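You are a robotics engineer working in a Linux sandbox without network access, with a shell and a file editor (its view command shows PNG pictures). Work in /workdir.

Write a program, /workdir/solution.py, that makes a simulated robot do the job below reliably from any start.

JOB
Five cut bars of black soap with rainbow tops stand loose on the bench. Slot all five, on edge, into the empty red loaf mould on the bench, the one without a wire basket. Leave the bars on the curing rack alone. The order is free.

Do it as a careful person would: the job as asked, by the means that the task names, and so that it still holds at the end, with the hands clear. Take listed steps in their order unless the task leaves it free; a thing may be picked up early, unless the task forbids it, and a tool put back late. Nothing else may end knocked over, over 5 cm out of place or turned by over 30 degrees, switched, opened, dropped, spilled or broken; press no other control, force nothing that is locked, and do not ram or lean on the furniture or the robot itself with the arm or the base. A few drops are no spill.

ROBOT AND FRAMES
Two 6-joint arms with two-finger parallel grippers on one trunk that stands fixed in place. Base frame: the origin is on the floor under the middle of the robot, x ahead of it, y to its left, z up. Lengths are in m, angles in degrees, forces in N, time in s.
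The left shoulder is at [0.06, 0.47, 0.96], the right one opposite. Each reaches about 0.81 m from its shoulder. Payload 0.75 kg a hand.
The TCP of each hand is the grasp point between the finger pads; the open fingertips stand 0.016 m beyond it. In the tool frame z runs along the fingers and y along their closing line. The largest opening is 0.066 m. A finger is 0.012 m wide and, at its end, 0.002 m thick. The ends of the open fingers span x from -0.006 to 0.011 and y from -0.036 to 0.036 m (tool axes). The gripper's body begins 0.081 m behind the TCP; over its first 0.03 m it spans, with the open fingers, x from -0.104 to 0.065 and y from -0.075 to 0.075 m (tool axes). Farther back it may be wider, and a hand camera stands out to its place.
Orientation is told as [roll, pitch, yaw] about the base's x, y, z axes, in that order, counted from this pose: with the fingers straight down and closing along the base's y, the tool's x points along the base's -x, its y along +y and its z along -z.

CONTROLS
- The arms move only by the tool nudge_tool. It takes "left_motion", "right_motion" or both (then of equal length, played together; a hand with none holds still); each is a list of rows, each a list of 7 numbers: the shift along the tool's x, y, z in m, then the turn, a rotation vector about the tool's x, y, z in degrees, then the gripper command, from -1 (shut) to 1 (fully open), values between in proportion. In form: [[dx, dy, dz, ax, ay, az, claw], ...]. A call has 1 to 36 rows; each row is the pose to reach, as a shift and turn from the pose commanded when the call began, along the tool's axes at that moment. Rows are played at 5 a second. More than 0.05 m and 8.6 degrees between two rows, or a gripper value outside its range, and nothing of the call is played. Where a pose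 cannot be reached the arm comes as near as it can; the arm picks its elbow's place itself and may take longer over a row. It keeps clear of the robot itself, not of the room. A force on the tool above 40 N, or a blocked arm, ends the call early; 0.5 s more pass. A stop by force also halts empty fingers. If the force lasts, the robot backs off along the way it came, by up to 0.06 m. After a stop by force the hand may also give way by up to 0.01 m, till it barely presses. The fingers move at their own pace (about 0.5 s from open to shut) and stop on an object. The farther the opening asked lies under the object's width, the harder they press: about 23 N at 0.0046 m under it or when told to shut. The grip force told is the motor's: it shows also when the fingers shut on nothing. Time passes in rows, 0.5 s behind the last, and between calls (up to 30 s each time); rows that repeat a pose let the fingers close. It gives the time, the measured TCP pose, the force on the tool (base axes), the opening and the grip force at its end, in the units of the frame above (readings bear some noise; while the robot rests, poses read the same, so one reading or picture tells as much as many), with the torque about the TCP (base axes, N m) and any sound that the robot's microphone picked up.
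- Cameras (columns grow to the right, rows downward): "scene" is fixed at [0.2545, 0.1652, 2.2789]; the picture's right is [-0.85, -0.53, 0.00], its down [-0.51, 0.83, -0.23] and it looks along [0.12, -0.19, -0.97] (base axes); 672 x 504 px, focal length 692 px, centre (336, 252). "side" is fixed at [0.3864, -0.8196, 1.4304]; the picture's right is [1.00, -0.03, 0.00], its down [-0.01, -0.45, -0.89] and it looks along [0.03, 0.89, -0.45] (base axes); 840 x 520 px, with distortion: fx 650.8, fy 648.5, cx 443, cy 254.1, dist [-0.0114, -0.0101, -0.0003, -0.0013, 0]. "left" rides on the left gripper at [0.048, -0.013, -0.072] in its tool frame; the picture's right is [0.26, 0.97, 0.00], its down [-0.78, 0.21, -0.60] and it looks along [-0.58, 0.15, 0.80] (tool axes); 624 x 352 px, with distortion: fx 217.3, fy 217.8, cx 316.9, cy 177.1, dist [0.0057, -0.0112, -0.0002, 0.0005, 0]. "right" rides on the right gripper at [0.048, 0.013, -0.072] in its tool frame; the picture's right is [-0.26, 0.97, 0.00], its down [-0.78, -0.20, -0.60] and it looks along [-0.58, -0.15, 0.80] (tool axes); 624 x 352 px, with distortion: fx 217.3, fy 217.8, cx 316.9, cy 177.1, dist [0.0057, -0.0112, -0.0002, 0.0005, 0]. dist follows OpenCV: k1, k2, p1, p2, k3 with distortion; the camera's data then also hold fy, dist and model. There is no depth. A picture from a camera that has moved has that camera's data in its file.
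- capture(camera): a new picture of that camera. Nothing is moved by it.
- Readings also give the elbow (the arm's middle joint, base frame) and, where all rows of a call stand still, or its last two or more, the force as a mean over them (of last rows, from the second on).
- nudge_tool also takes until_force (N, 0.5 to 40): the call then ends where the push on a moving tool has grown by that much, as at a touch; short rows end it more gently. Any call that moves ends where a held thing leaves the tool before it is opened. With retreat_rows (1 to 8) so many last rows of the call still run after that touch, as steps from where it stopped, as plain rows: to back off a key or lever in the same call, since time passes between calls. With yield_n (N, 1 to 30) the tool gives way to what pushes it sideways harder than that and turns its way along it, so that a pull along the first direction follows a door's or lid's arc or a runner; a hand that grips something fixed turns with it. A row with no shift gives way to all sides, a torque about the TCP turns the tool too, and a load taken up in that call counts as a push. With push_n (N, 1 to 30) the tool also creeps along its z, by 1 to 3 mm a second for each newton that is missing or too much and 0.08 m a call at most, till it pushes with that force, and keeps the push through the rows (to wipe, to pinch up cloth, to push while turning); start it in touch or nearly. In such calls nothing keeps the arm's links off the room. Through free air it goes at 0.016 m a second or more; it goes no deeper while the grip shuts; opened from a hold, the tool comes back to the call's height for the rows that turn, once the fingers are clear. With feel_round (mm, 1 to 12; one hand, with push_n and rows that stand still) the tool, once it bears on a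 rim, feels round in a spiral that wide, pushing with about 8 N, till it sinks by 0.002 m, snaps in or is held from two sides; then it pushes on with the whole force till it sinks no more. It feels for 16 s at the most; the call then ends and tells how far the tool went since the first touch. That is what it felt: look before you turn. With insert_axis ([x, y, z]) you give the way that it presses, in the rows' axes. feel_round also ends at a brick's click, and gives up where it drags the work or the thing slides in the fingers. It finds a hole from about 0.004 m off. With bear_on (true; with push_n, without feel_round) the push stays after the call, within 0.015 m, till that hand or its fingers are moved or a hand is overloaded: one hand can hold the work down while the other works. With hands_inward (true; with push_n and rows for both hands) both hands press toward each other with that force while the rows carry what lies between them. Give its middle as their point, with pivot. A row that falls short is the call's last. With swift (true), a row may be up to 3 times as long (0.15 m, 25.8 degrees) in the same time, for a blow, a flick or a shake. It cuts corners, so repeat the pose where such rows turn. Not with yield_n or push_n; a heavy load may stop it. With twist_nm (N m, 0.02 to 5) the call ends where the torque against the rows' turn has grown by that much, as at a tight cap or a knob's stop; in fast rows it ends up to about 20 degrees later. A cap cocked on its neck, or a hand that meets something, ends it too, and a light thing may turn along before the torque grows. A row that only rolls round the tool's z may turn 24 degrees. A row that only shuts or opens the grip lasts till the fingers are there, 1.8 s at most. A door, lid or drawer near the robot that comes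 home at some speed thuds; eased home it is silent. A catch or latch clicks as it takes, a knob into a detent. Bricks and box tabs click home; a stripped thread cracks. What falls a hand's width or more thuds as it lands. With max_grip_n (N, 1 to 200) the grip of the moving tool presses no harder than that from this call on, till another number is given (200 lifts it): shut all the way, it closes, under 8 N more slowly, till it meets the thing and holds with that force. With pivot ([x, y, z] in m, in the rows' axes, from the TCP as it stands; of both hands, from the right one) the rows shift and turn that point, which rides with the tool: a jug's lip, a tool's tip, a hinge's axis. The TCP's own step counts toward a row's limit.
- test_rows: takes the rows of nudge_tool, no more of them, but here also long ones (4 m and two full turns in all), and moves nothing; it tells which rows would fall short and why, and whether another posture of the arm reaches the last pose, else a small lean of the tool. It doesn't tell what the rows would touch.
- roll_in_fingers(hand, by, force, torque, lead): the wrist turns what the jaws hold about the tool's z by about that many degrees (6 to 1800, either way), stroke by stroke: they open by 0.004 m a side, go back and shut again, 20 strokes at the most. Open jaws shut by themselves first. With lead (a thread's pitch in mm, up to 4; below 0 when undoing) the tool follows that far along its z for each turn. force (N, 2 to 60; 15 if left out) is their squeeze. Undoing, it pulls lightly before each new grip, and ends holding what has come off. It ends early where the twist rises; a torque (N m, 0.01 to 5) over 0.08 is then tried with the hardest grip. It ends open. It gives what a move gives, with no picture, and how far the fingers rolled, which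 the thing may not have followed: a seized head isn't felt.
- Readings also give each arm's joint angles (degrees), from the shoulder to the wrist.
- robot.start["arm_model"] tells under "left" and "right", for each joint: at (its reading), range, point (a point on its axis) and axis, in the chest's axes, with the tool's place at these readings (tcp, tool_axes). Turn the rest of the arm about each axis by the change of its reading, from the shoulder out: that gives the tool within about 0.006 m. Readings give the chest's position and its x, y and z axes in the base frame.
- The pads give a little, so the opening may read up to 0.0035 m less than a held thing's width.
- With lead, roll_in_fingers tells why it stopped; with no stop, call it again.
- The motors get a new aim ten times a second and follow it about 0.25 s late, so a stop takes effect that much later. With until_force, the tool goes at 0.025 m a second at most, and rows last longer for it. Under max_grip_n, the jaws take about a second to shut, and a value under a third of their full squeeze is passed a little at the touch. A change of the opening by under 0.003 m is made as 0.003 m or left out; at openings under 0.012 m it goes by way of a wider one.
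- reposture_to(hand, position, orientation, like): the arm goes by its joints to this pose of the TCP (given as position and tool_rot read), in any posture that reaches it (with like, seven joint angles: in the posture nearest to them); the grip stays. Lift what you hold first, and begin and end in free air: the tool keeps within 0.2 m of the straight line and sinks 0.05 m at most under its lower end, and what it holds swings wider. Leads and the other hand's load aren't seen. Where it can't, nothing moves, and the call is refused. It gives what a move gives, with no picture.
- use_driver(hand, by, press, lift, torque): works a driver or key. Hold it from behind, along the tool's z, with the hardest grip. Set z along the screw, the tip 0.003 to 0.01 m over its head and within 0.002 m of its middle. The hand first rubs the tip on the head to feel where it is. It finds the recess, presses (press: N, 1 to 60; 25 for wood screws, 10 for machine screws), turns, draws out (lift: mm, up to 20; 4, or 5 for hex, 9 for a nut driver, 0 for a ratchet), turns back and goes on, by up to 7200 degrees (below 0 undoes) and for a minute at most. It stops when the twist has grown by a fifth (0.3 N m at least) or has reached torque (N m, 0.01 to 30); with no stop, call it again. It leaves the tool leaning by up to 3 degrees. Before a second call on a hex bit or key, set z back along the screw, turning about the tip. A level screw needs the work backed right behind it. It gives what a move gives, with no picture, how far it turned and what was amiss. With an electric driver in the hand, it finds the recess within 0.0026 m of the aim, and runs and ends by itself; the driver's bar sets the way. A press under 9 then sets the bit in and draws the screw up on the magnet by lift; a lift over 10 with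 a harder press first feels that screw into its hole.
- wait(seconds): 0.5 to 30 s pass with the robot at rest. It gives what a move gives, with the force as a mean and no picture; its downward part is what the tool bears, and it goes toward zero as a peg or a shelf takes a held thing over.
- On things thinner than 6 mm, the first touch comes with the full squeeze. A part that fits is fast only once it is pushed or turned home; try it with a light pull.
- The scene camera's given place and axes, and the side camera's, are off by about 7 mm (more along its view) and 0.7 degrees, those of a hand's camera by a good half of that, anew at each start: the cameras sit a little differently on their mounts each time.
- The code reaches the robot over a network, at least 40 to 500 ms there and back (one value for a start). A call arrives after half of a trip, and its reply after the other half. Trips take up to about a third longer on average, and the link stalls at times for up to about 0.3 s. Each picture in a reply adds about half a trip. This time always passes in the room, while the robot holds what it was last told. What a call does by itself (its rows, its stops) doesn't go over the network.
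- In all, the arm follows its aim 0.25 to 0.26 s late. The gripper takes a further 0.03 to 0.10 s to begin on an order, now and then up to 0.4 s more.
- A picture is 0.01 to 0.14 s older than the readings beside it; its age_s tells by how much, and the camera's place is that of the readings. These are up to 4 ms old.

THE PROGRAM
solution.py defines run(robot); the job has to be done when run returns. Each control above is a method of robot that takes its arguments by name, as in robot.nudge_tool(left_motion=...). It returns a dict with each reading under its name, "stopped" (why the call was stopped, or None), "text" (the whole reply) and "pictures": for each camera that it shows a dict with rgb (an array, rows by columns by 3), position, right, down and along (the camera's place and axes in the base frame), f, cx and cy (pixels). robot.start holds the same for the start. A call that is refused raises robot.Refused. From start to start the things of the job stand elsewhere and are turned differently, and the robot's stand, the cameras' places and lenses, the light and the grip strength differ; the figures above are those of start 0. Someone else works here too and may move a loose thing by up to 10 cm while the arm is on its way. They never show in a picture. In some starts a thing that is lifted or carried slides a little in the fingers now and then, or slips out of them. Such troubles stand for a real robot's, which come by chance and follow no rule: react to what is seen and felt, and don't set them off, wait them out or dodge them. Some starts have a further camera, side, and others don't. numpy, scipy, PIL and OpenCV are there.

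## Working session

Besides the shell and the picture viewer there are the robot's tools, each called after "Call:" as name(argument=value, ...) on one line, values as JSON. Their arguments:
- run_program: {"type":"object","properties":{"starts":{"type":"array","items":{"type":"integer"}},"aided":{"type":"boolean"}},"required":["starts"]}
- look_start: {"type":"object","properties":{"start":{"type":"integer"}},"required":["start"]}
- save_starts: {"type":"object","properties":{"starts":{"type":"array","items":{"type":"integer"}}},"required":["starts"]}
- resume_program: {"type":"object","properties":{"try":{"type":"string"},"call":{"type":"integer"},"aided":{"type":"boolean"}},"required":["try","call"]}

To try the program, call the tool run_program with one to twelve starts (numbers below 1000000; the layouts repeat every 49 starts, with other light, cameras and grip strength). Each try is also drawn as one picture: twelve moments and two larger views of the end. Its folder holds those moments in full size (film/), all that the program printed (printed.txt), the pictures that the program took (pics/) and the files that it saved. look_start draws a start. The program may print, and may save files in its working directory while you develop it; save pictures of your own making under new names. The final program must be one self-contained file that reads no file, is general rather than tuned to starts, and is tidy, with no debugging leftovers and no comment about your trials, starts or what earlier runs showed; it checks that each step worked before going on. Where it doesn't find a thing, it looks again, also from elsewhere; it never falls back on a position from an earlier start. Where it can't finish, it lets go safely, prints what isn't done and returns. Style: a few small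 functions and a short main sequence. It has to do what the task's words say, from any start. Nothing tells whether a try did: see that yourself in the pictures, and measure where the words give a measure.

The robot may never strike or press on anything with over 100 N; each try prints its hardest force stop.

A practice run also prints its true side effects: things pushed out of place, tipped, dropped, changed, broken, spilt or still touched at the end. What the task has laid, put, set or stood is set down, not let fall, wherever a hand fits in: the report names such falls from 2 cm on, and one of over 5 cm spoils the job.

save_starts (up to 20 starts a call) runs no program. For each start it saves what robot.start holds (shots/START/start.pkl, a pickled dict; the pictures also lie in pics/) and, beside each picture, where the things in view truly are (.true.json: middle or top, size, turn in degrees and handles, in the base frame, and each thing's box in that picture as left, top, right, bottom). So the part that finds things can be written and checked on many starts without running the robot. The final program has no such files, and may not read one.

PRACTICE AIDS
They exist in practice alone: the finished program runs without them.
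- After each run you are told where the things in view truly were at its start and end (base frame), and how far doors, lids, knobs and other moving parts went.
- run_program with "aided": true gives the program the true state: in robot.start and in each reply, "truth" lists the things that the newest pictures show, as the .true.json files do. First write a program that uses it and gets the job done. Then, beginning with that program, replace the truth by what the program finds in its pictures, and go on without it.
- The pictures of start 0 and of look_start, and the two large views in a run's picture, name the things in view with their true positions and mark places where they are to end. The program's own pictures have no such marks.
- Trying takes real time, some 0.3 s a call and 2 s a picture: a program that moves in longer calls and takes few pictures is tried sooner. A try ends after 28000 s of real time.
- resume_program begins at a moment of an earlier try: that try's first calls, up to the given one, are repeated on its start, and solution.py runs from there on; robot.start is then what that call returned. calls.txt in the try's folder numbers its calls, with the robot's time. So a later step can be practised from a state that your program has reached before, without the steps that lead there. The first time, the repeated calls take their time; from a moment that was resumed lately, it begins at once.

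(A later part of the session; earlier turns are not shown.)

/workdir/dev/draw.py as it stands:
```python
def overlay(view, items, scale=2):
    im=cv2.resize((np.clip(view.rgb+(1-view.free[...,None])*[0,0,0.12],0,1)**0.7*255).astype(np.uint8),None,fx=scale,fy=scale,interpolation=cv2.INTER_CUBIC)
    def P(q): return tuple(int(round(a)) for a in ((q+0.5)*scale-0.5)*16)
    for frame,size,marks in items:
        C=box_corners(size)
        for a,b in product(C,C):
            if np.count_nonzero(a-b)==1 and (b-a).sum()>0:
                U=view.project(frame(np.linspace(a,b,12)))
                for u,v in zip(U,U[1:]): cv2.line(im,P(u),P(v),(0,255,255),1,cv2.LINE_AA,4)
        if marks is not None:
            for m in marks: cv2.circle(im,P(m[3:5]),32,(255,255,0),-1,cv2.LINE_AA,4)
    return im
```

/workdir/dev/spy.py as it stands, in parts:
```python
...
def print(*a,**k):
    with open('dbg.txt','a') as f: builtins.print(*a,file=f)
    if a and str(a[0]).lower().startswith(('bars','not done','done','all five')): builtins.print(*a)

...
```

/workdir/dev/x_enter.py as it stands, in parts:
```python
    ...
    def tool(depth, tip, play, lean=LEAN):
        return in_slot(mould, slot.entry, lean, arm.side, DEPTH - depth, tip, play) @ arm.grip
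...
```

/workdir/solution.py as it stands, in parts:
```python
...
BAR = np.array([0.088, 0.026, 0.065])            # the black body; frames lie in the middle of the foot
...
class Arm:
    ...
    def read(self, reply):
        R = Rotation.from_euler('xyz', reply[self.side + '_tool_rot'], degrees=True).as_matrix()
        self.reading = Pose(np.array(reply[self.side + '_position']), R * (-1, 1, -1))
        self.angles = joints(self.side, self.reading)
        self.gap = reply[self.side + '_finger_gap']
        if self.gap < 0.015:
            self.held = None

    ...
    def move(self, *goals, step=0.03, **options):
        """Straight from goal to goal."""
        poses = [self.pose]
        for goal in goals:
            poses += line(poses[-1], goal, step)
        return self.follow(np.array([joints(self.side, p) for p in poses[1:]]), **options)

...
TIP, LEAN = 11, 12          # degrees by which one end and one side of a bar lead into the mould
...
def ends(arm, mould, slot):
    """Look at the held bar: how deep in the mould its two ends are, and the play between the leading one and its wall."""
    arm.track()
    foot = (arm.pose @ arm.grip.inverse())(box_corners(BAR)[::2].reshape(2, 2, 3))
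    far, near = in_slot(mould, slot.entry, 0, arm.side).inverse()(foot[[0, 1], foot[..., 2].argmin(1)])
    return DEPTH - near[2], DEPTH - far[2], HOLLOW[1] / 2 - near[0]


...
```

```bash
cd /workdir; cat dev/src/d_plan.py; cat dev/exp.sh; cat dev/x_enter.py; cat dev/x_hook.py; cat dev/sm.py
```

```text
# ---------------------------------------------------------------- planning

TIP, LEAN = 11, 12          # degrees by which one end and one side of a bar lead into the mould
PLAY, PUSH = 0.008, 0.003   # how far from its wall that end comes down, and how far it is then led past it
# Ways to fill the mould: a cost, each bar's lean away from the one before, their spacing, and the farthest place of entry.
ROWS = ((1.5, 6, 0.047, 0.1), (2.5, 10, 0.041, 0.1), (3.5, 14, 0.036, 0.025), (5, 14, 0.036, -0.011), (6.5, 14, 0.036, -0.047))
HOLDS = list(product((12, 18, 25, 32, 39, 45), (0.060, 0.068)))      # the tool's tilt, and its height on the bar
RELAY = 6                   # the cost of first setting a bar down elsewhere
FOOT = flat_grid((0, 0), BAR[:2] / 2, 0, 0.0125).reshape(-1, 3)

Grip = namedtuple('Grip', 'side way tool gap')
Slot = namedtuple('Slot', 'entry seat lean spacing')
Row = namedtuple('Row', 'cost mould slots')


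def rows(mould):
    """All ways to fill the mould, from either end. Where a place is too far, the bar goes in nearer and slides along the
    floor, pushing those before it."""
    found = []
    for half, (cost, lean, spacing, farthest) in product((0, 180), ROWS):
        places = spacing * np.arange(3, -1, -1) - 0.047
        slots = [Slot(min(place, farthest), min(place, farthest + spacing), lean, spacing) for place in places]
        turned = mould @ pose(rotation=Z * half)
        found.append(Row(cost + (turned.R[0, 0] < -0.5), turned, slots + [Slot(-0.096, -0.096, 3, 0.049)]))
    return found


def clearance(points, boxes):
    least = 1.0
    for frame, size in boxes:
        out = abs(frame.inverse()(points) - Z * size[2] / 2) - size / 2
        least = min(least, (np.linalg.norm(np.maximum(out, 0), axis=1) + np.minimum(out.max(1), 0)).min())
    return least


def long_walls(mould):
    thickness = (MOULD[1] - HOLLOW[1]) / 2
    return [(mould @ pose(Y * sign * (HOLLOW[1] + thickness) / 2), np.array([MOULD[0], thickness, MOULD[2]])) for sign in (1, -1)]


def crowding(tool, gap, boxes, room=0.010):
    left = clearance(tool(hand_points(gap)), boxes)
    return (max(room - left, 0) / 0.006) ** 2 + (max(0.002 - left, 0) / 0.002) ** 2


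def strain(side, tool):
    """0 for an easy pose, above 1 for a hard one, infinite beyond the arm's range."""
    d = stretch(side, tool)
    if d > 0.6:
        return np.inf
    bend, roll = abs(joints(side, tool)[4:])
    if bend > 123 or roll > 172:
        return np.inf
    return (np.maximum([(d - 0.53) / 0.028, (bend - 108) / 7, (30 - bend) / 10, (roll - 155) / 8], 0) ** 3).sum()


def hold(tilt, height, lean=0, twist=0):
    """The tool in the frame of a bar whose x points to the wrist. The more it tilts, the farther along it grips."""
    along = -0.004 - 0.0005 * max(tilt - 15, 0)
    return pose((along, 0, 0.056), Z * twist) @ pose(rotation=X * lean) @ pose(Z * (height - 0.056), Y * (180 + tilt))


def in_slot(mould, along, lean, side, height=0.0, tip=0.0, play=0.0005):
    """A bar in its slot, its x to the wrist. The end on that side, which tips down, is this high over the floor
    and has this much play to its wall."""
    frame = facing(mould @ pose((along, 0, FLOOR), Z * 90), SHOULDER[side] - mould.p)
    away = np.sign(frame.R[:, 1] @ mould.R[:, 0])
    R = turn(Y * tip) @ turn(X * lean * away)
    corner = np.array([1, -away, 0]) * BAR / 2
    return frame @ Pose(np.array([HOLLOW[1] / 2 - play, corner[1], height]) - R @ corner, R)


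def drawn_back(tool, way, point):
    """The tool shifted that way until its camera sees the point beyond the fingers."""
    normal = tool.R @ unit(X + 0.16 * Z)
    return tool + way * max((point - tool((0.048, 0, -0.072))) @ normal / (way @ normal), 0)


def placing_cost(side, tool, mould, slot, boxes=()):
    """How hard it is to reach a slot with the tool held so on the bar."""
    seated = in_slot(mould, slot.seat, slot.lean, side) @ tool
    entering = [in_slot(mould, slot.entry, LEAN, side, *way) @ tool for way in ((DEPTH + 0.008, TIP), (DEPTH - 0.012, 0))]
    cost = 2.5 * max(strain(side, p) for p in (seated, *entering))
    return cost if cost == np.inf else cost + crowding(seated, 0.033, boxes) + crowding(seated, 0.033, long_walls(mould), 0.007)


def likeness(tool, others):
    return sum(np.exp(-(apart(tool, o) / 0.03) ** 2 - (turn_vector(tool.R.T @ o.R) ** 2).sum() / 15 ** 2) for o in others)


def best_grip(side, tilt, height, bar, boxes, failed=()):
    """The cost of the easiest grip on a bar with this arm and hold, and that grip. It shuns tool poses that have failed."""
    best = (np.inf, None)
    for lean, twist, way in product((0, 8, -8, 16, -16, 23, -23), (0, 12, -12), (bar.R[:, 0], -bar.R[:, 0])):
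        cost = ((tilt - 26) / 16) ** 2 + (height - 0.06) * 90 + (lean / 9) ** 2 + abs(twist) / 15
        if cost < best[0]:
            tool = hold(tilt, height, lean, twist)
            cost += strain(side, facing(bar, way) @ tool + Z * 0.025) + 6 * likeness(facing(bar, way) @ tool, failed)
        if cost < best[0]:
            for spare in (0, 0.007, 0.02):
                gap = 0.035 + 0.0002 * (abs(lean) + abs(twist)) + spare
                total = cost + crowding(facing(bar, way) @ tool, gap, boxes) + 0.004 / (spare + 0.004)
                best = min(best, (total, Grip(side, way, tool, gap)), key=lambda b: b[0])
    return best


def plan(bench, choices):
    """Of these rows of slots the easiest to fill, the bar and grip to begin with, and whether it goes straight in."""
    bars, ways = bench.bars, list(product(SHOULDER, HOLDS))
    now = [[best_grip(side, *held, bar, bench.solids(but=bar), bench.failed) for side, held in ways] for bar in bars]
    later = np.array([[best_grip(side, *held, bar, [(bench.mould, MOULD)])[0] for side, held in ways] for bar in bars])
    grip_costs = np.array([[cost for cost, _ in grips] for grips in now]) + [bench.mishaps[side] for side, _ in ways]
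    passing_costs = grip_costs + [((tilt - 39) / 10) ** 2 for _, (tilt, _) in ways]
    plans = []
    for row in choices:
        first = grip_costs + [[placing_cost(side, hold(*held), row.mould, row.slots[0], bench.solids(but=bar)[1:])
                               for side, held in ways] for bar in bars]
        placing = np.array([[placing_cost(side, hold(*held), row.mould, slot) for side, held in ways] for slot in row.slots])
        direct = np.array([first, *(later + placing[1:, None])]).min(2)
        relayed = RELAY * (1 + bench.relays) + np.minimum(passing_costs.min(1) + placing.min(1, keepdims=True), 1000)
        relayed[0] += [1 + 10 * apart(bar, row.mould) for bar in bars]
        costs = np.minimum(direct, relayed)
        slot_order, bar_order = linear_sum_assignment(costs[:len(bars)])
        k = bar_order[0]
        plans.append((row.cost + costs[slot_order, bar_order].sum(), row, k, first[k], relayed[0, k]))
    _, row, k, first, relayed = min(plans, key=lambda p: p[0])
    passing = now[k][passing_costs[k].argmin()][1]
    expect(passing, 'no hand reaches the bar')
    if first.min() > relayed:
        relayed = RELAY * (1 + bench.relays) + spare_place(passing.side, passing.tool, bench, row.slots[0], but=bars[k])[0]
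    return (row, bars[k], passing, False) if first.min() > relayed else (row, bars[k], now[k][first.argmin()][1], True)


def spare_place(side, tool, bench, slot, but=None):
    """The bare place on the bench from which it's easiest to take the bar in the hand to its slot, and its cost."""
    boxes = bench.solids(but)
    takers = sorted((placing_cost(s, hold(*held), bench.mould, slot) + ((held[0] - 26) / 16) ** 2, s, held)
                    for s, held in product(SHOULDER, HOLDS[::2]))[:5]
    best = (np.inf, None)
    for x, y, yaw in product(bench.front + np.arange(0.03, 0.22, 0.02), np.arange(-0.3, 0.31, 0.02), range(0, 360, 15)):
        place = pose((x, y, BENCH), Z * yaw)
        foot = place(FOOT)
        cost = strain(side, place @ tool + Z * 0.025) + 0.01 / max(foot[:, 0].min() - bench.front, 1e-4)
        if cost < best[0] and clearance(foot, boxes) > 0.02:
            cost += crowding(place @ tool, 0.036, boxes, 0.018) + 6 * likeness(place @ tool, bench.failed)
            cost += 20 * (not is_bare(bench.view, place, (0.055, 0.025), bench.front))
            for (more, taker, held), half in product(takers, (0, 180)):
                again = place @ pose(rotation=Z * half) @ hold(*held)
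                total = cost + min(more + strain(taker, again + Z * 0.025), 50)
                if total < best[0]:
                    best = min(best, (total + crowding(again, 0.042, boxes, 0.016), place), key=lambda b: b[0])
    print('   spare cost %.1f' % best[0])  #D
    return best


def slant_inward(bench, arm):
    """How a held bar can rise so that it comes away from the bench's front edge, where nothing is in the way."""
    bar = arm.pose @ arm.held
    points = np.vstack([arm.pose(hand_points(arm.gap)), bar(FOOT)])
    for way in (X, X + Y / 2, X - Y / 2, X + Y, X - Y):
        slant = way * np.clip((bench.front + 0.1 - bar.p[0]) / 0.1, 0, 0.8)
        if (clearance(np.vstack([points + (Z + slant) * h for h in np.arange(0.02, 0.1, 0.01)]), bench.solids()) > 0.015
                and strain(arm.side, arm.pose + (Z + slant) * 0.1) < 3):
            return slant
    return 0 * X


def foot_edge(bar):
    """The edge on which a flat bar turns as it is raised, its x outward."""
    return pose((*bar.p[:2], BENCH), Z * np.degrees(np.arctan2(-bar.R[1, 2], -bar.R[0, 2])))


def raising(edge, tilt, roll, count):
    """The tool's way as it raises a flat bar past its balance. The bar is wider than the fingers open,
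    so one fingertip goes behind its ridges while the other presses on its face, close to the foot."""
    held = (pose((-0.0057, 0, BAR[1]), Y * -13) @ pose(rotation=Z * 90 * roll) @ pose(rotation=Y * (180 + tilt))
            @ pose(Y * roll * OPEN / 2 - FINGERTIP))
    return [edge @ pose(X * (0.006 + 0.01 * t), Y * 78 * t) @ held for t in np.linspace(0, 1, count)]


def raising_cost(side, tools, boxes):
    cost = max(strain(side, tool) for tool in [tools[0] + Z * 0.03, *tools])
    if cost > 20 or abs(np.diff([joints(side, tool) for tool in tools], axis=0)).max() > 60:
        return np.inf
    return cost + max(crowding(tool, OPEN, boxes, 0.025) for tool in [*tools, tools[-1] @ pose(Z * -0.025)])


def plan_raising(bench, bar):
    """The arm, tilt and roll with which to raise a flat bar, and how far it is best slid before that."""
    edge, boxes = foot_edge(bar), bench.solids(but=bar)
    body = bar(flat_grid((0, 0), (0.044, 0), 0, 0.011) + np.outer(np.linspace(0, 0.07, 8), Z)).reshape(-1, 3)
    places = flat_grid((bench.front + 0.15, 0), (0.09, 0.54), BENCH, 0.03).reshape(-1, 3)
    best = (np.inf,)
    for shift in sorted([0 * X, *(places - edge.p)], key=np.linalg.norm):
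        there, way = edge + shift, np.linalg.norm(shift)
        cost = 2 * (way > 0.01) + 10 * way + 1.5 * bench.raises * (way < 0.05)
        swept = np.vstack([body + shift * t for t in np.linspace(0, 1, 20)])
        if (cost > best[0] or there(np.outer((-0.035, 0.035), X))[:, 0].min() < bench.front + 0.04
                or clearance(swept, boxes) < min(clearance(body, boxes) - 0.002, 0.015)
                or not is_bare(bench.view, there, (0.09, 0.06), bench.front)):
            continue
        for side, tilt, roll in product(SHOULDER, (0, 15, -15, 30, -30), (1, -1)):
            total = cost + (tilt / 25) ** 2 + raising_cost(side, raising(there, tilt, roll, 5), boxes)
            best = min(best, (total, side, tilt, roll, shift), key=lambda b: b[0])
    print('   raising cost %.1f' % best[0], best[1:], 'edge', fmt(edge))  #D
    expect(best[0] < 20, 'there is no room to raise the bar')
    return best[1:]
#!/bin/bash
cd /workdir/dev; (cat src/[a-f]_*.py draw.py spy.py; echo "$2"; cat $1) > ../solution.py; python3 -m py_compile ../solution.py

import random
_insert=insert
_done=[0]
def trial(arm, mould, slot, v):
    dip, tip1, tip2, push = VAR[v]
    def tool(depth, tip, play, lean=LEAN):
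        return in_slot(mould, slot.entry, lean, arm.side, DEPTH - depth, tip, play) @ arm.grip
    g0=arm.grip
    arm.move(tool(-0.012, TIP, PLAY), tool(-0.006, TIP, PLAY), step=0.008)
    arm.move(tool(dip-0.0005, TIP, PLAY), tool(dip, TIP * 0.8, -PUSH), step=0.003, learn=0)
    a = ends(arm, mould, slot); play=a[2]
    if a[0]>0:
        arm.move(tool(dip, tip1, play - push), tool(0.017, tip2, play - push), step=0.003, learn=0)
        b = ends(arm, mould, slot)
    else: b=a
    print('TRIAL', v, arm.side, *np.round(np.r_[a,b]*1e3,1), '%.1f'%turn_vector(g0.R.T@arm.grip.R)[1])
    arm.move(arm.pose+Z*0.03, step=0.008, learn=0)

def insert(bench, arm, slot):
    if _done[0] <= bench.placed:
        _done[0] = bench.placed+1
        order=list(VAR); random.shuffle(order)
        mould = approach(bench, arm, slot)
        for v in order+order[::-1]:
            trial(arm, mould, slot, v)
            if placing_cost(arm.side, arm.grip, bench.mould, slot) > 20: break
            bar = in_slot(mould, slot.entry, LEAN, arm.side, DEPTH + 0.016, TIP, PLAY)
            back = in_slot(mould, 0, 0, arm.side).R[:, 0]
            arm.move(within_reach(arm.side, drawn_back(bar @ arm.grip, back, mould(Z * MOULD[2]) - back * MOULD[1] / 2), 0.585), step=0.02)
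            mould = sight(arm, mould, 0)
            if not mould: break
            bench.mould = mould
    _insert(bench, arm, slot)
Spy.save=lambda s:None
def shot(*a): pass
_spy=Spy.__getattr__
def _ga(s,name):
    del s.log[1:]
    return _spy(s,name)
Spy.__getattr__=_ga
def upset(bench,rng,mode):
    """Test helper: take a bar and leave it flat (F), on end (E) or against the mould (M)."""
    c=[(best_grip(side,tilt,0.06,b,bench.solids(but=b))+(b,)) for b in bench.bars for side in SHOULDER for tilt in ((45,) if mode=='E' else (18,32))]
    cost,grip,bar=min(c,key=lambda c:c[0]+rng.uniform(0,2)); arm=bench.arms[grip.side]
    pick(bench,arm,bar,grip)
    S=bench.solids()
    for n in range(30000):
        if mode=='M':
            s=rng.choice([-1,1]); b=bench.mould@pose((rng.uniform(-.13,.13),s*(0.095+n*1e-6),0),Z*(rng.choice([0,180])+rng.uniform(-6,6))); mid=b.p; T=b@arm.grip+Z*-0.002
            if strain(arm.side,T+Z*0.04)<1 and mid[0]>bench.front+0.05 and clearance(b(FOOT),S[1:])>0.03 and clearance(T(hand_points(0.036)),S)>0.002: break
            continue
        R=turn(Z*rng.uniform(0,360))@(turn(Y*-68) if mode=='E' else turn(X*rng.choice([-40,40])))
        mid=np.array([bench.front+rng.uniform(0.085,0.22),rng.uniform(-0.4,0.4),0]); b=Pose(mid-R@(Z*0.035),R)
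        b=b+Z*(BENCH+0.001-b(box_corners(BAR))[:,2].min()); T=b@arm.grip
        if clearance(np.array([[*mid[:2],BENCH]]),S)>0.08-n*1e-6 and strain(arm.side,T+Z*0.04)<1 and T(hand_points(0.05))[:,2].min()>BENCH+0.008 and clearance(T(hand_points(0.066)),S)>0.012 and is_bare(bench.view,pose((*mid[:2],BENCH)),(0.06,0.06),bench.front): break
    else: raise Setback('no place')
    print('UPSET',mode,np.round(mid,3))
    arm.swing(within_reach(arm.side,T+Z*0.12)); arm.move(T+Z*0.02); arm.move(T,step=0.006)
    if mode=='M':
        let_go(arm); arm.rise(); arm.park(); bench.survey()
        b=min(bench.bars,key=lambda o:apart(o,b)); w=-s*bench.mould.R[:,1]
        return stroke(bench,b.p-w*0.035+Z*0.006,w*(abs(bench.mould.inverse()(b.p)[1])-0.065+0.018),[(b+w*0.03,BAR_BOX)]+bench.solids(but=b))
    arm.fingers(OPEN); arm.held=None
    arm.move(arm.pose@pose(Z*-0.05)+Z*0.02,step=0.015)
_todo=list(MODES)
def HOOK(bench):
    if bench.front is None or not _todo or len(bench.bars)>AT or any(a.held for a in bench.arms.values()): return
    if AT==5 and not _todo[1:]: pass
    rng=np.random.default_rng(int(abs(bench.mould.p[0])*1e6)+len(_todo))
    while _todo:
        clear_and_look(bench)
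        if bench.bars: attempt(upset,bench,rng,_todo[0])
        _todo.pop(0)
    print('STATE',bench.robot.n,dict(arms={s:(a.error.tolist(),a.eye.p.tolist(),a.eye.R.tolist()) for s,a in bench.arms.items()},offset=bench.offset.tolist(),front=float(bench.front)))
import sys,glob,re
for d in sorted(glob.glob('/workdir/runs/%s_*'%sys.argv[1]),key=lambda d:int(d.split('start')[1])):
    try: L=open(d+'/dbg.txt').read().split('\n')
    except FileNotFoundError: print(d,'no dbg'); continue
    o=[d.split('/')[-1]]
    for l in L:
        w=l.split()
        if not w: continue
        if w[0]=='PLAN': o.append('|'+w[1][0]+('' if 'direct' in l else 'RELAY'))
        elif w[0]=='SURVEY':
            t='(%s)'%'/'.join(re.findall(r'(?:loose|in|flat) (\d)',l)).replace('/0)',')')
            if o[-1]!=t: o.append(t)
        elif w[0]=='STOP': o.append('STOP%s:%s'%(w[1],'slip' if 'left the tool' in l else ' '.join(w[6:10])))
        elif w[0]=='Setback:': o.append('<'+' '.join(w[1:])+'>')
        elif w[0] in('ASIDE','RAISE','STROKE','UPSET'): o.append(w[0])
        elif w[0]=='left': o.append('ok')
        elif w[0]=='VERDICT': o.append('\n    '+l)
    print(*o)
```

```bash
cd /workdir; cat dev/src/b_vision.py
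```

```text
# ---------------------------------------------------------------- seeing

class View:
    """A white-balanced picture with its camera."""

    def __init__(self, picture):
        self.data = picture
        self.camera = Pose(np.array(picture['position']),
                           Rotation.from_matrix(np.array([picture[k] for k in ('right', 'down', 'along')]).T).as_matrix())
        rgb = picture['rgb'].astype(np.float32) / 255
        top, low = rgb.max(2), rgb.min(2)
        grey = rgb[(low > 0.65 * top) & (top > 0.15) & (top < 0.97)]
        if len(grey) > 500:
            rgb = rgb / np.median(grey / grey.mean(1, keepdims=True), axis=0)
        self.rgb = rgb
        self.hue, self.saturation, self.value = cv2.split(cv2.cvtColor(rgb, cv2.COLOR_RGB2HSV))
        self.ridges = [self.colour(hue, spread, 0.07) for hue, spread in zip(RIDGE_HUES, (17, 12, 12, 18, 16, 35))]
        r, g, b = cv2.split(cv2.GaussianBlur(rgb, (0, 0), 0.8))
        self.red = np.clip((r - g - abs(b - g - 0.2 * (r - g))) / (r + g + 0.05) * 8 - 0.3, 0, 1)
        self.dark = -cv2.GaussianBlur(rgb.min(2), (0, 0), 0.7)
        self.tints = np.log(np.array([r, g, b]) + 0.04)
        self.tints -= self.tints.mean(0)
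        self.free = np.ones_like(self.red)

    def colour(self, hue, spread, darkest):
        """How much each pixel shows this hue, from 0 to 1."""
        off = (self.hue - hue + 180) % 360 - 180
        return (np.exp(-(off / spread) ** 4) * np.clip((self.saturation - 0.2) / 0.15, 0, 1)
                * np.clip(2 * self.value / darkest - 1, 0, 1))

    def project(self, points):
        d = self.data
        seen = self.camera.inverse()(points)
        x, y = np.moveaxis(np.clip(seen[..., :2] / np.maximum(seen[..., 2:], 1e-3), -9, 9), -1, 0)
        k1, k2, p1, p2, k3 = d.get('dist', np.zeros(5))
        r = np.minimum(x * x + y * y, 3)
        gain = 1 + r * (k1 + r * (k2 + r * k3))
        return np.stack([d['f'] * (x * gain + 2 * p1 * x * y + p2 * (r + 2 * x * x)) + d['cx'],
                         d.get('fy', d['f']) * (y * gain + 2 * p2 * x * y + p1 * (r + 2 * y * y)) + d['cy']], -1) - 0.5

    def hide(self, corners):
        """Rule out what lies behind a convex thing."""
        outline = cv2.convexHull(self.project(corners).astype(np.int32))
        cv2.fillConvexPoly(self.free, outline, 0)
        cv2.polylines(self.free, [outline], True, 0, 16)

    def shows(self, pixels, margin=2):
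        return np.all((pixels > margin) & (pixels < np.array(self.value.shape[::-1]) - 1 - margin), axis=-1)


def sample(image, pixels):
    return map_coordinates(image, [pixels[..., 1], pixels[..., 0]], order=1)


def flat_grid(centre, half, height, step):
    """Points of a level plane round a centre; rows run along x."""
    xs, ys = (c + np.arange(-h, h + step / 2, step) for c, h in zip(centre, half))
    return np.stack(np.meshgrid(xs, ys, [height], indexing='ij'), -1)[:, :, 0]


def shifted(image, by):
    return cv2.warpAffine(image, np.float32([[1, 0, -by[1]], [0, 1, -by[0]]]), image.shape[::-1])


def find_rainbows(view, centre, half, step=0.002, least=0.86):
    """Bars round a centre, best first, by their six ridges in the order of the rainbow."""
    grid = flat_grid(centre, half, BENCH + RIDGE_Z, step)
    pixels = view.project(grid)
    maps = [np.sqrt(cv2.GaussianBlur(sample(c, pixels), (0, 0), 0.0035 / step)) for c in view.ridges]
    yaws = np.arange(0, 360, 4)
    scores = np.array([sum(shifted(m, turn(Z * yaw)[:, 0] * x / step) for m, x in zip(maps, RIDGE_X)) / 6 for yaw in yaws])
    best, bars = scores.max(0), []
    while best.max() > least:
        i, j = np.unravel_index(best.argmax(), best.shape)
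        bar = pose(grid[i, j] - Z * RIDGE_Z, Z * yaws[scores[:, i, j].argmax()])
        bars.append(fit_ridges(view, bar, (0.01, 0.01, 0), (0, 0, 20)))
        best[np.all(abs(bar.inverse()(grid)[..., :2]) < (0.06, 0.024), axis=-1)] = 0
    return bars


def find_slotted(view, mould):
    """The bars that are on edge in the mould, by how far along it their rainbows reach."""
    along, bars = np.arange(-0.14, 0.14, 0.001), []
    for sign in (1, -1):
        scores = [np.mean([sample(colour, view.project(mould(np.outer(along, X) + (0, sign * x + off, FLOOR + RIDGE_Z)))) ** 0.5
                           for colour, x in zip(view.ridges, RIDGE_X)], axis=0) for off in np.linspace(-0.008, 0.008, 9)]
        for part in find_objects(label(np.max(scores, axis=0) > 0.62)[0]):
            first, last = along[part][[0, -1]]
            middles = np.linspace(first, last, 2 * round((last - first) / BAR[1]) + 1)[1::2]
            bars += [mould @ pose((x, 0, FLOOR), Z * 90 * sign) for x in middles]
    return bars


def lies_flat(view, bar):
    """Whether the ridges rather belong to a bar that lies flat with its top towards the camera."""
    ray = bar(Z * RIDGE_Z) - view.camera.p
    ridge = view.camera.p + ray * (BENCH + BAR[1] / 2 - view.camera.p[2]) / ray[2]
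    R = bar.R @ turn(X * 90 * np.sign(ray @ bar.R[:, 1]))
    shifts = flat_grid((0, 0), (0.004, 0.004), 0, 0.002).reshape(-1, 3)
    flat, standing = (outline_match(view, b, shifts).max() for b in (Pose(ridge - R[:, 2] * RIDGE_Z, R), bar))
    return flat > max(0.6, standing + 0.15)


def find_red_box(view, centre, half, yaws, step=0.004):
    """The place and turn at which the mould's outline covers the most red, and how well it does."""
    grid = flat_grid(centre, np.add(half, 0.18), BENCH + MOULD[2], step)
    plain = np.clip(view.rgb.min(2) / 0.15 - 1, 0, 1) * (1 - view.red)
    evidence = sample((view.red - plain) * view.free, view.project(grid))
    patch = flat_grid((0, 0), (0.18, 0.18), 0, step)
    found = []
    for yaw in yaws:
        out = (abs(patch @ turn(Z * yaw))[..., :2] - MOULD[:2] / 2).max(-1)
        kernel = np.clip(-out / step, -1, 1) * np.where(out < -0.02, 0.3, out < 0.02)
        scores = cv2.matchTemplate(evidence, np.float32(kernel / abs(kernel).sum()), cv2.TM_CCORR)
        place = np.unravel_index(scores.argmax(), scores.shape)
        found.append((scores.max(), yaw, grid[tuple(np.add(place, len(patch) // 2))]))
    score, yaw, top = max(found, key=lambda f: f[0])
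    return pose(top - Z * MOULD[2], Z * yaw), score


def box_edges(size, eye):
    """The edges that outline a box seen from a point: start, end, outward direction."""
    edges = []
    corners = box_corners(size)
    middle = corners.mean(0)
    for a, b in product(corners, corners):
        if np.count_nonzero(a - b) == 1 and (b - a).sum() > 0:
            out = np.sign(a - middle) * (a == b)
            if sorted((out * (eye - a))[out != 0] > 0) == [False, True]:
                edges.append((a, b, out))
    return edges


def edge_marks(view, frame, edges, feature, inside, reach, spacing):
    """Where a feature drops most steeply across each edge, within a reach in pixels.

    Marks are rows of model point (3), pixel (2) and the direction in the picture that counts (2)."""
    marks = [np.zeros((0, 7))]
    steps = np.arange(-reach - 1, reach + 1.1, 0.25)
    for a, b, out in edges:
        points = np.linspace(a, b, int(np.linalg.norm(b - a) / spacing) + 3)[1:-1]
        pixels = view.project(frame(points))
        normal = (view.project(frame(points + (b - a) * 0.01)) - pixels) @ [[0, 1], [-1, 0]]
        normal *= np.sign((normal * (view.project(frame(points + out * 0.001)) - pixels)).sum(1, keepdims=True))
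        normal /= np.linalg.norm(normal, axis=1, keepdims=True) + 1e-9
        line = pixels[:, None] + normal[:, None] * steps[:, None]
        drop = (sample(feature, line - normal[:, None]) - sample(feature, line + normal[:, None]))
        drop *= sample(inside, line - 2 * normal[:, None]) * sample(view.free, line) * view.shows(line, 3)
        peak = drop.argmax(1)
        good = (drop.max(1) > 0.035) & (abs(steps[peak]) <= reach) & (sample(view.free, pixels) > 0.9)
        marks.append(np.column_stack([points, pixels + normal * steps[peak, None], normal])[good])
    return np.vstack(marks)


def ridge_marks(view, bar):
    """Marks at the middles of a bar's ridges."""
    marks = [np.zeros((0, 7))]
    for k in NOT_RED if bar.R[2, 2] > 0.5 else ():
        grid = flat_grid((RIDGE_X[k], 0), (0.012, 0.02), RIDGE_Z, 0.0005)
        weight = sample(view.ridges[k], view.project(bar(grid))) ** 2
        if weight.mean() > 0.04:
            middle = view.project(bar(np.tensordot(weight, grid) / weight.sum()))
            marks += [[RIDGE_X[k], 0, RIDGE_Z, *middle, *direction] for direction in np.eye(2)]
    return np.vstack(marks)


def fit(view, guess, marks_at, reaches, shift, tilt):
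    """Move a frame onto its marks. It may be off by about shift (m) and tilt (degrees)."""
    def moved(x):
        return Pose(guess.p + x[:3] * shift, turn(x[3:] * tilt) @ guess.R)

    def misses(x):
        return ((view.project(moved(x)(marks[:, :3])) - marks[:, 3:5]) * marks[:, 5:]).sum(1)

    x = np.zeros(6)
    for reach in reaches:
        marks = marks_at(moved(x), reach)
        for scale in np.array([1, 0.5, 0.3, 0.3]) * reach:
            miss = misses(x)
            J = np.array([misses(x + d) - miss for d in np.eye(6) * 1e-3]).T / 1e-3
            weight = (3 / reach) / (1 + (miss / scale) ** 2) ** 2
            x -= np.linalg.solve(J.T * weight @ J + np.eye(6), J.T * weight @ miss + x)
    return moved(x), marks[abs(misses(x)) < max(1.5, reaches[-1] / 2)]


def fit_ridges(view, guess, shift, tilt):
    return fit(view, guess, lambda bar, _: ridge_marks(view, bar), (3, 3, 3), shift, tilt)[0]


def fit_mould(view, guess, reaches, shift, tilt):
    feature = cv2.GaussianBlur(view.rgb[..., 0] - view.rgb[..., 1], (0, 0), 0.7)
    coarse = cv2.GaussianBlur(view.red, (0, 0), 1.5)

    def marks_at(mould, reach):
        edges = box_edges(MOULD, mould.inverse()(view.camera.p))
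        return edge_marks(view, mould, edges, coarse if reach > 3 else feature, view.red, reach, 0.005)

    return fit(view, guess, marks_at, reaches, shift, tilt)


def find_mould(view):
    """The mould, or None. One of its ends may be out of the picture, so it is tried at several places along its length."""
    box, score = find_red_box(view, WORKPLACE[0], (0.25, 0.4), np.arange(-90, 90, 4))
    fits = [fit_mould(view, box @ pose(X * along), (10, 6, 4), (0.03, 0.03, 0), (0, 0, 8)) for along in (0, 0.025, -0.025)]
    return max(fits, key=lambda f: len(f[1]))[0] if score > 0.35 else None


def fit_bar(view, guess, reaches, shift, tilt):
    inside = np.clip(2 + view.dark / 0.25, 0, 1)

    def marks_at(bar, reach):
        edges = [(a, b, out) for a, b, out in box_edges(BAR, bar.inverse()(view.camera.p)) if out[2] <= 0 or out[0]]
        return np.vstack([ridge_marks(view, bar), edge_marks(view, bar, edges, view.dark, inside, reach, 0.004)])

    return fit(view, guess, marks_at, reaches, shift, tilt)[0]


def outline_match(view, bar, shifts):
    """For each shift of a bar, how much of its outline would part dark from pale."""
    edges = box_edges(BAR_SOLID, bar.inverse()(view.camera.p))
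    points = np.vstack([np.linspace(np.r_[a, out], np.r_[b, out], int(np.linalg.norm(b - a) / 0.007) + 2)[1:-1]
                        for a, b, out in edges])
    inner, outer = (view.project(bar(points[:, :3] + points[:, 3:] * d) + shifts[:, None]) for d in (-0.003, 0.004))
    dark, pale, free = -sample(view.dark, inner), -sample(view.dark, outer), sample(view.free, outer)
    contrast = np.clip((pale - dark) / (pale + dark + 0.05) / 0.3, -1, 1)
    return (contrast * free + 0.4 * (1 - free)).mean(1)


def ridge_match(view, bar, shifts):
    """For each shift of a bar, how well the colours of the rainbow show at its ridges, from whichever side."""
    near = np.array(list(product((-0.003, 0, 0.003), (-0.011, 0, 0.011), (0.066, 0.069, 0.072))))
    return np.mean([sample(colour, view.project(bar(near + X * x) + shifts[:, None])).mean(1) ** 0.5
                    for colour, x in zip(view.ridges, RIDGE_X)], axis=0)


def fit_fallen(view, guesses):
    """The guess that best matches a fallen bar in the picture, moved onto it, and how well it does."""
    shifts = flat_grid((0, 0), (0.014, 0.014), 0, 0.002).reshape(-1, 3)
    scores = np.array([outline_match(view, guess, shifts) + ridge_match(view, guess, shifts) for guess in guesses])
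    k, shift = np.unravel_index(scores.argmax(), scores.shape)
    return fit_bar(view, guesses[k] + shifts[shift], (3, 2), (0.002, 0.002, 0), (0, 0, 4)), scores.max()


def find_fallen(view, centre, half, step=0.004):
    """Bars round a centre that lie flat, stand on end or are upside down, best first."""
    grid = flat_grid(centre, half, BENCH + 0.03, step)
    pixels = view.project(grid)
    pale = -sample(view.dark, pixels)
    around = cv2.morphologyEx(cv2.medianBlur(pale, 5), cv2.MORPH_CLOSE, np.ones((int(0.12 / step) | 1,) * 2))
    blobs = cv2.GaussianBlur(np.clip(3.5 - 5 * pale / (around + 0.01), 0, 1) * sample(view.free, pixels), (0, 0), 0.018 / step)
    shifts = flat_grid((0, 0), (0.028, 0.028), 0, step).reshape(-1, 3)
    flips = [pose(Z * 0.035, flip) @ pose(Z * -0.035) for flip in np.eye(4, 3) * 180]
    found = []
    for spot in grid[(blobs == maximum_filter(blobs, 11)) & (blobs > 0.25)]:
        guesses = [resting(turn(Z * yaw) @ turn(way), spot) for way, yaw in product((X * 90, Y * 90, X * 180), range(0, 180, 9))]
        scores = np.array([outline_match(view, guess, shifts) for guess in guesses])
        likely = [guesses[k] + shifts[scores[k].argmax()] for k in np.argsort(-scores.max(1))[:6]]
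        found.append(fit_fallen(view, [guess @ flip for guess, flip in product(likely, flips)]))
    global DBG; DBG = sorted(found, key=lambda f: -f[1])  #D
    return [bar for bar, score in sorted(found, key=lambda f: -f[1]) if score > 0.85 and bar.R[2, 2] < 0.5]


def imprint(view, bar):
    """How the colour changes along a bar's top, whatever the light."""
    pixels = view.project(bar(flat_grid((0, 0), (0.046, 0.01), RIDGE_Z, 0.001)))
    colour = np.dstack([sample(tint, pixels) for tint in view.tints])
    change = np.diff(cv2.GaussianBlur(colour, (0, 0), 1.5, sigmaY=1), axis=0)
    change /= np.sqrt(cv2.GaussianBlur((change ** 2).sum(-1), (0, 0), 4) + 0.001)[..., None]
    return change.ravel() / (np.linalg.norm(change) + 1e-6)


def is_bare(view, place, half, front):
    """Whether only the pale bench shows round a place, behind the bench's front."""
    points = place(flat_grid((0, 0), half, 0, 0.003))
    pixels = view.project(points)
    taken = (sample(view.saturation, pixels) > 0.3) | (sample(view.value, pixels) < 0.1)
    return np.mean(taken * sample(view.free, pixels) * (points[..., 0] > front)) < 0.03
```

```bash
cd /workdir; cat dev/t_var.py dev/t_var2.py; cat dev/spy.py; ls runs | tail -14; python3 dev/t_var.py 053 | tail -30
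```

```text
import sys,glob,numpy as np
R={}
for r in sys.argv[1:]:
  for f in glob.glob('/workdir/runs/%s_*/dbg.txt'%r):
    for l in open(f):
        w=l.split()
        if w and w[0]=='TRIAL': R.setdefault(w[1],[]).append([float(x) for x in w[3:]])
for v in sorted(R):
    A=np.array(R[v]); m=np.minimum(A[:,3],A[:,4])
    print(v,len(A),'min depth hist',np.histogram(m,[-50,2,5,8,10,12,14,16,18,40])[0],'first near %.1f+-%.1f'%(A[:,0].mean(),A[:,0].std()),'tip2 %.1f'%np.median(A[:,3]-A[:,4]),'twist',np.percentile(A[:,6],[5,50,95]).round(1),'caught',(A[:,3]-A[:,4]>12).sum())
import sys,glob,re,numpy as np
G=[]
for f in sorted(glob.glob('/workdir/runs/%s_*/dbg.txt'%sys.argv[1])):
    L=open(f).read().split('\n')
    for i,l in enumerate(L):
        w=l.split()
        if w and w[0]=='PLAN': k=0; g=l.split('|')[1].split()[1]
        if w and w[0]=='TRIAL':
            k+=1; a=[float(x) for x in w[3:]]
            t=re.search(r'across (\S+) z (\S+) tilt (\S+) yaw (\S+)',L[i-3])
            if not t: continue
            t=[float(x) for x in t.groups()]
            tw=float(re.search(r'\[(.*?)\]',L[i-4]).group(1).split()[2])
            G.append((min(a[3:5])<10,*a[:3],tw,*t))
            if min(a[3:5])<10: print(f.split('/')[3][9:],k,w[1],w[2][0],g,a,'tw1',tw,'true',t)
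G=np.array(G); print('near far play tw across z tilt yaw'); print(G[G[:,0]==0,1:].mean(0).round(1),G[G[:,0]==0,1:].std(0).round(1))


import pickle
class Spy:
    """Logs every call."""
    def __init__(s,robot):
        s.robot=robot; s.start=robot.start; s.Refused=robot.Refused; s.log=[('start',None,robot.start)]; s.last=dict(robot.start); s.n=0; s.mould=([t for t in robot.start.get('truth',[]) if t['name']=='empty loaf mould'] or [None])[0]
    def __getattr__(s,name):
        def call(**k):
            r=getattr(s.robot,name)(**k); s.n+=1; s.last.update(r); s.mould=([t for t in r.get('truth',[]) if t['name']=='empty loaf mould'] or [s.mould])[0]; s.log.append((name,k,r))
            if r.get('stopped'): print('   STOP',s.n,r['stopped'])
            extra=[l for l in r.get('text','').split('\n') if l and not l.startswith(('left_','right_','left joints','right joints','chest','clock','force stops'))and 'stops so far' not in l]
            if extra and name!='capture': print('   TEXT',s.n,' '.join(extra)[:200])
            return r
        return call
    def save(s): pickle.dump(s.log,open('log.pkl','wb'))
    def truth(s,name): return [t for t in s.last.get('truth',[]) if t['name']==name]
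_shots=[0]
def shot(tag,view,items):
    _shots[0]+=1
    cv2.imwrite('v%03d_%s.jpg'%(_shots[0],tag),overlay(view,items)[:,:,::-1])
def fmt(P): return '[%s | %s]'%(' '.join('%.1f'%a for a in P.p*1e3),' '.join('%.1f'%a for a in turn_vector(P.R)))
def report(arm,tag,slot,mould):
    robot=arm.robot; o=['    ',tag]
    if arm.held: o+=['est',fmt(slot.inverse()@arm.pose@facing(arm.held,-X))]
    B=robot.truth('bar of rainbow soap'); M=[robot.mould] if robot.mould else []
    if B and M:
        b=min(B,key=lambda t:np.linalg.norm(t['centre']-arm.pose.p+Z*0.02)); m=M[0]
        F=facing(pose(m['centre'],Z*m['yaw']),mould.R[:,0]); q=F.inverse()(b['centre'])
        o+=['true along %d across %d z %d tilt %s yaw %d'%(q[0]*1e3,round(q[1]*1e3*np.sign(F.R[:,1]@slot.R[:,0])),round((b['centre'][2]-0.942)*1e3),b.get('tilt'),(b['yaw']-m['yaw'])%180-90),'M',m['centre'],m['yaw']]
    print(*o)
import builtins
def print(*a,**k):
    with open('dbg.txt','a') as f: builtins.print(*a,file=f)
    if a and str(a[0]).lower().startswith(('bars','not done','done','all five')): builtins.print(*a)

def verdict(robot):
    B=robot.truth('bar of rainbow soap'); M=[robot.mould] if robot.mould else []
    if not (B and M): return
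    m=M[0]; F=pose(m['centre'],Z*m['yaw']); o=[]
    for b in B:
        q=F.inverse()(b['centre'])
        o.append('in%d/%d/%d'%(q[0]*1e3,round((b['centre'][2]-0.942)*1e3),b['tilt']) if abs(q[0])<.15 and abs(q[1])<.045 else 'OUT%s/%d'%(b['centre'],b['tilt']))
    m0=[t for t in robot.start['truth'] if t['name']=='empty loaf mould']
    print('VERDICT',*sorted(o),'mould moved',np.round((np.array(m['centre'])-m0[0]['centre'])[:2]*1e3) if m0 else '',m['yaw']-m0[0]['yaw'] if m0 else '')

def odd_report(arm,edge,tag):
    r=arm.robot
    if 'truth' not in r.start and 'truth' not in r.last: return
    f=r.last.get(arm.side+'_contact_force'); g=r.last.get(arm.side+'_finger_force'); arm.look()
    B=r.truth('bar of rainbow soap')
    if B:
        b=min(B,key=lambda t:np.linalg.norm(t['centre']-edge.p))
        print('     %s tcp'%tag,np.round(edge.inverse()(arm.pose.p)*1e3),'q',np.round(arm.angles),'gap',arm.gap,g,'F',np.round(f),'bar',np.round(edge.inverse()(b['centre'])*1e3),'tilt',b['tilt'])
049_start1045
050_start1021
050_start1025
050_start1045
051_start1021
052_start1021
053_start1021
053_start1045
053_start114
053_start123
053_start151
053_start171
053_start180
053_start184
A 62 min depth hist [ 5  2  9  1  3  5 26  9  2] first near 7.0+-1.7 tip2 2.3 twist [-11.2  -2.4   0.1] caught 5
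B 64 min depth hist [ 4  1  2  1  1  2  7 26 20] first near 7.5+-2.2 tip2 -1.1 twist [-16.6  -2.6  -0.3] caught 5
C 57 min depth hist [ 2  5  8  2  1  0  1 10 28] first near 5.5+-1.8 tip2 -1.2 twist [-15.2  -2.5   0.7] caught 9
```

```bash
cd /workdir/dev; python3 - <<'E'
s=open('x_enter.py').read()
s=s.replace("dip, tip1, tip2, push = VAR[v]","dip, tip1, tip2, push, geo, relay = VAR[v]")
s=s.replace("""    a = ends(arm, mould, slot); play=a[2]
""","""    a = ends(arm, mould, slot); play=a[2]-geo*a[0]*(a[0]-a[1])/BAR[0]
    if relay and (a[0]>0.009 or play>0.001):
        print('RELAID', np.round(np.array(a)*1e3,1))
        arm.move(tool(dip-0.0005, TIP*0.7, min(play,0)-push), step=0.003, learn=0)
        a = ends(arm, mould, slot); play=a[2]-geo*a[0]*(a[0]-a[1])/BAR[0]
""")
open('x_enter2.py','w').write(s)
E
./exp.sh x_enter2.py "VAR=dict(B=(0.007,0,-2,0.003,0,0),G=(0.007,0,-2,0.003,1,0),D=(0.007,0,-2,0.0048,1,0),E=(0.007,0,-2,0.003,1,1))"; tail -45 ../solution.py | head -30
```

```text
import random
_insert=insert
_done=[0]
def trial(arm, mould, slot, v):
    dip, tip1, tip2, push, geo, relay = VAR[v]
    def tool(depth, tip, play, lean=LEAN):
        return in_slot(mould, slot.entry, lean, arm.side, DEPTH - depth, tip, play) @ arm.grip
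    g0=arm.grip
    arm.move(tool(-0.012, TIP, PLAY), tool(-0.006, TIP, PLAY), step=0.008)
    arm.move(tool(dip-0.0005, TIP, PLAY), tool(dip, TIP * 0.8, -PUSH), step=0.003, learn=0)
    a = ends(arm, mould, slot); play=a[2]-geo*a[0]*(a[0]-a[1])/BAR[0]
    if relay and (a[0]>0.009 or play>0.001):
        print('RELAID', np.round(np.array(a)*1e3,1))
        arm.move(tool(dip-0.0005, TIP*0.7, min(play,0)-push), step=0.003, learn=0)
        a = ends(arm, mould, slot); play=a[2]-geo*a[0]*(a[0]-a[1])/BAR[0]
    if a[0]>0:
        arm.move(tool(dip, tip1, play - push), tool(0.017, tip2, play - push), step=0.003, learn=0)
        b = ends(arm, mould, slot)
    else: b=a
    print('TRIAL', v, arm.side, *np.round(np.r_[a,b]*1e3,1), '%.1f'%turn_vector(g0.R.T@arm.grip.R)[1])
    arm.move(arm.pose+Z*0.03, step=0.008, learn=0)

def insert(bench, arm, slot):
    if _done[0] <= bench.placed:
        _done[0] = bench.placed+1
        order=list(VAR); random.shuffle(order)
        mould = approach(bench, arm, slot)
        for v in order+order[::-1]:
            trial(arm, mould, slot, v)
```

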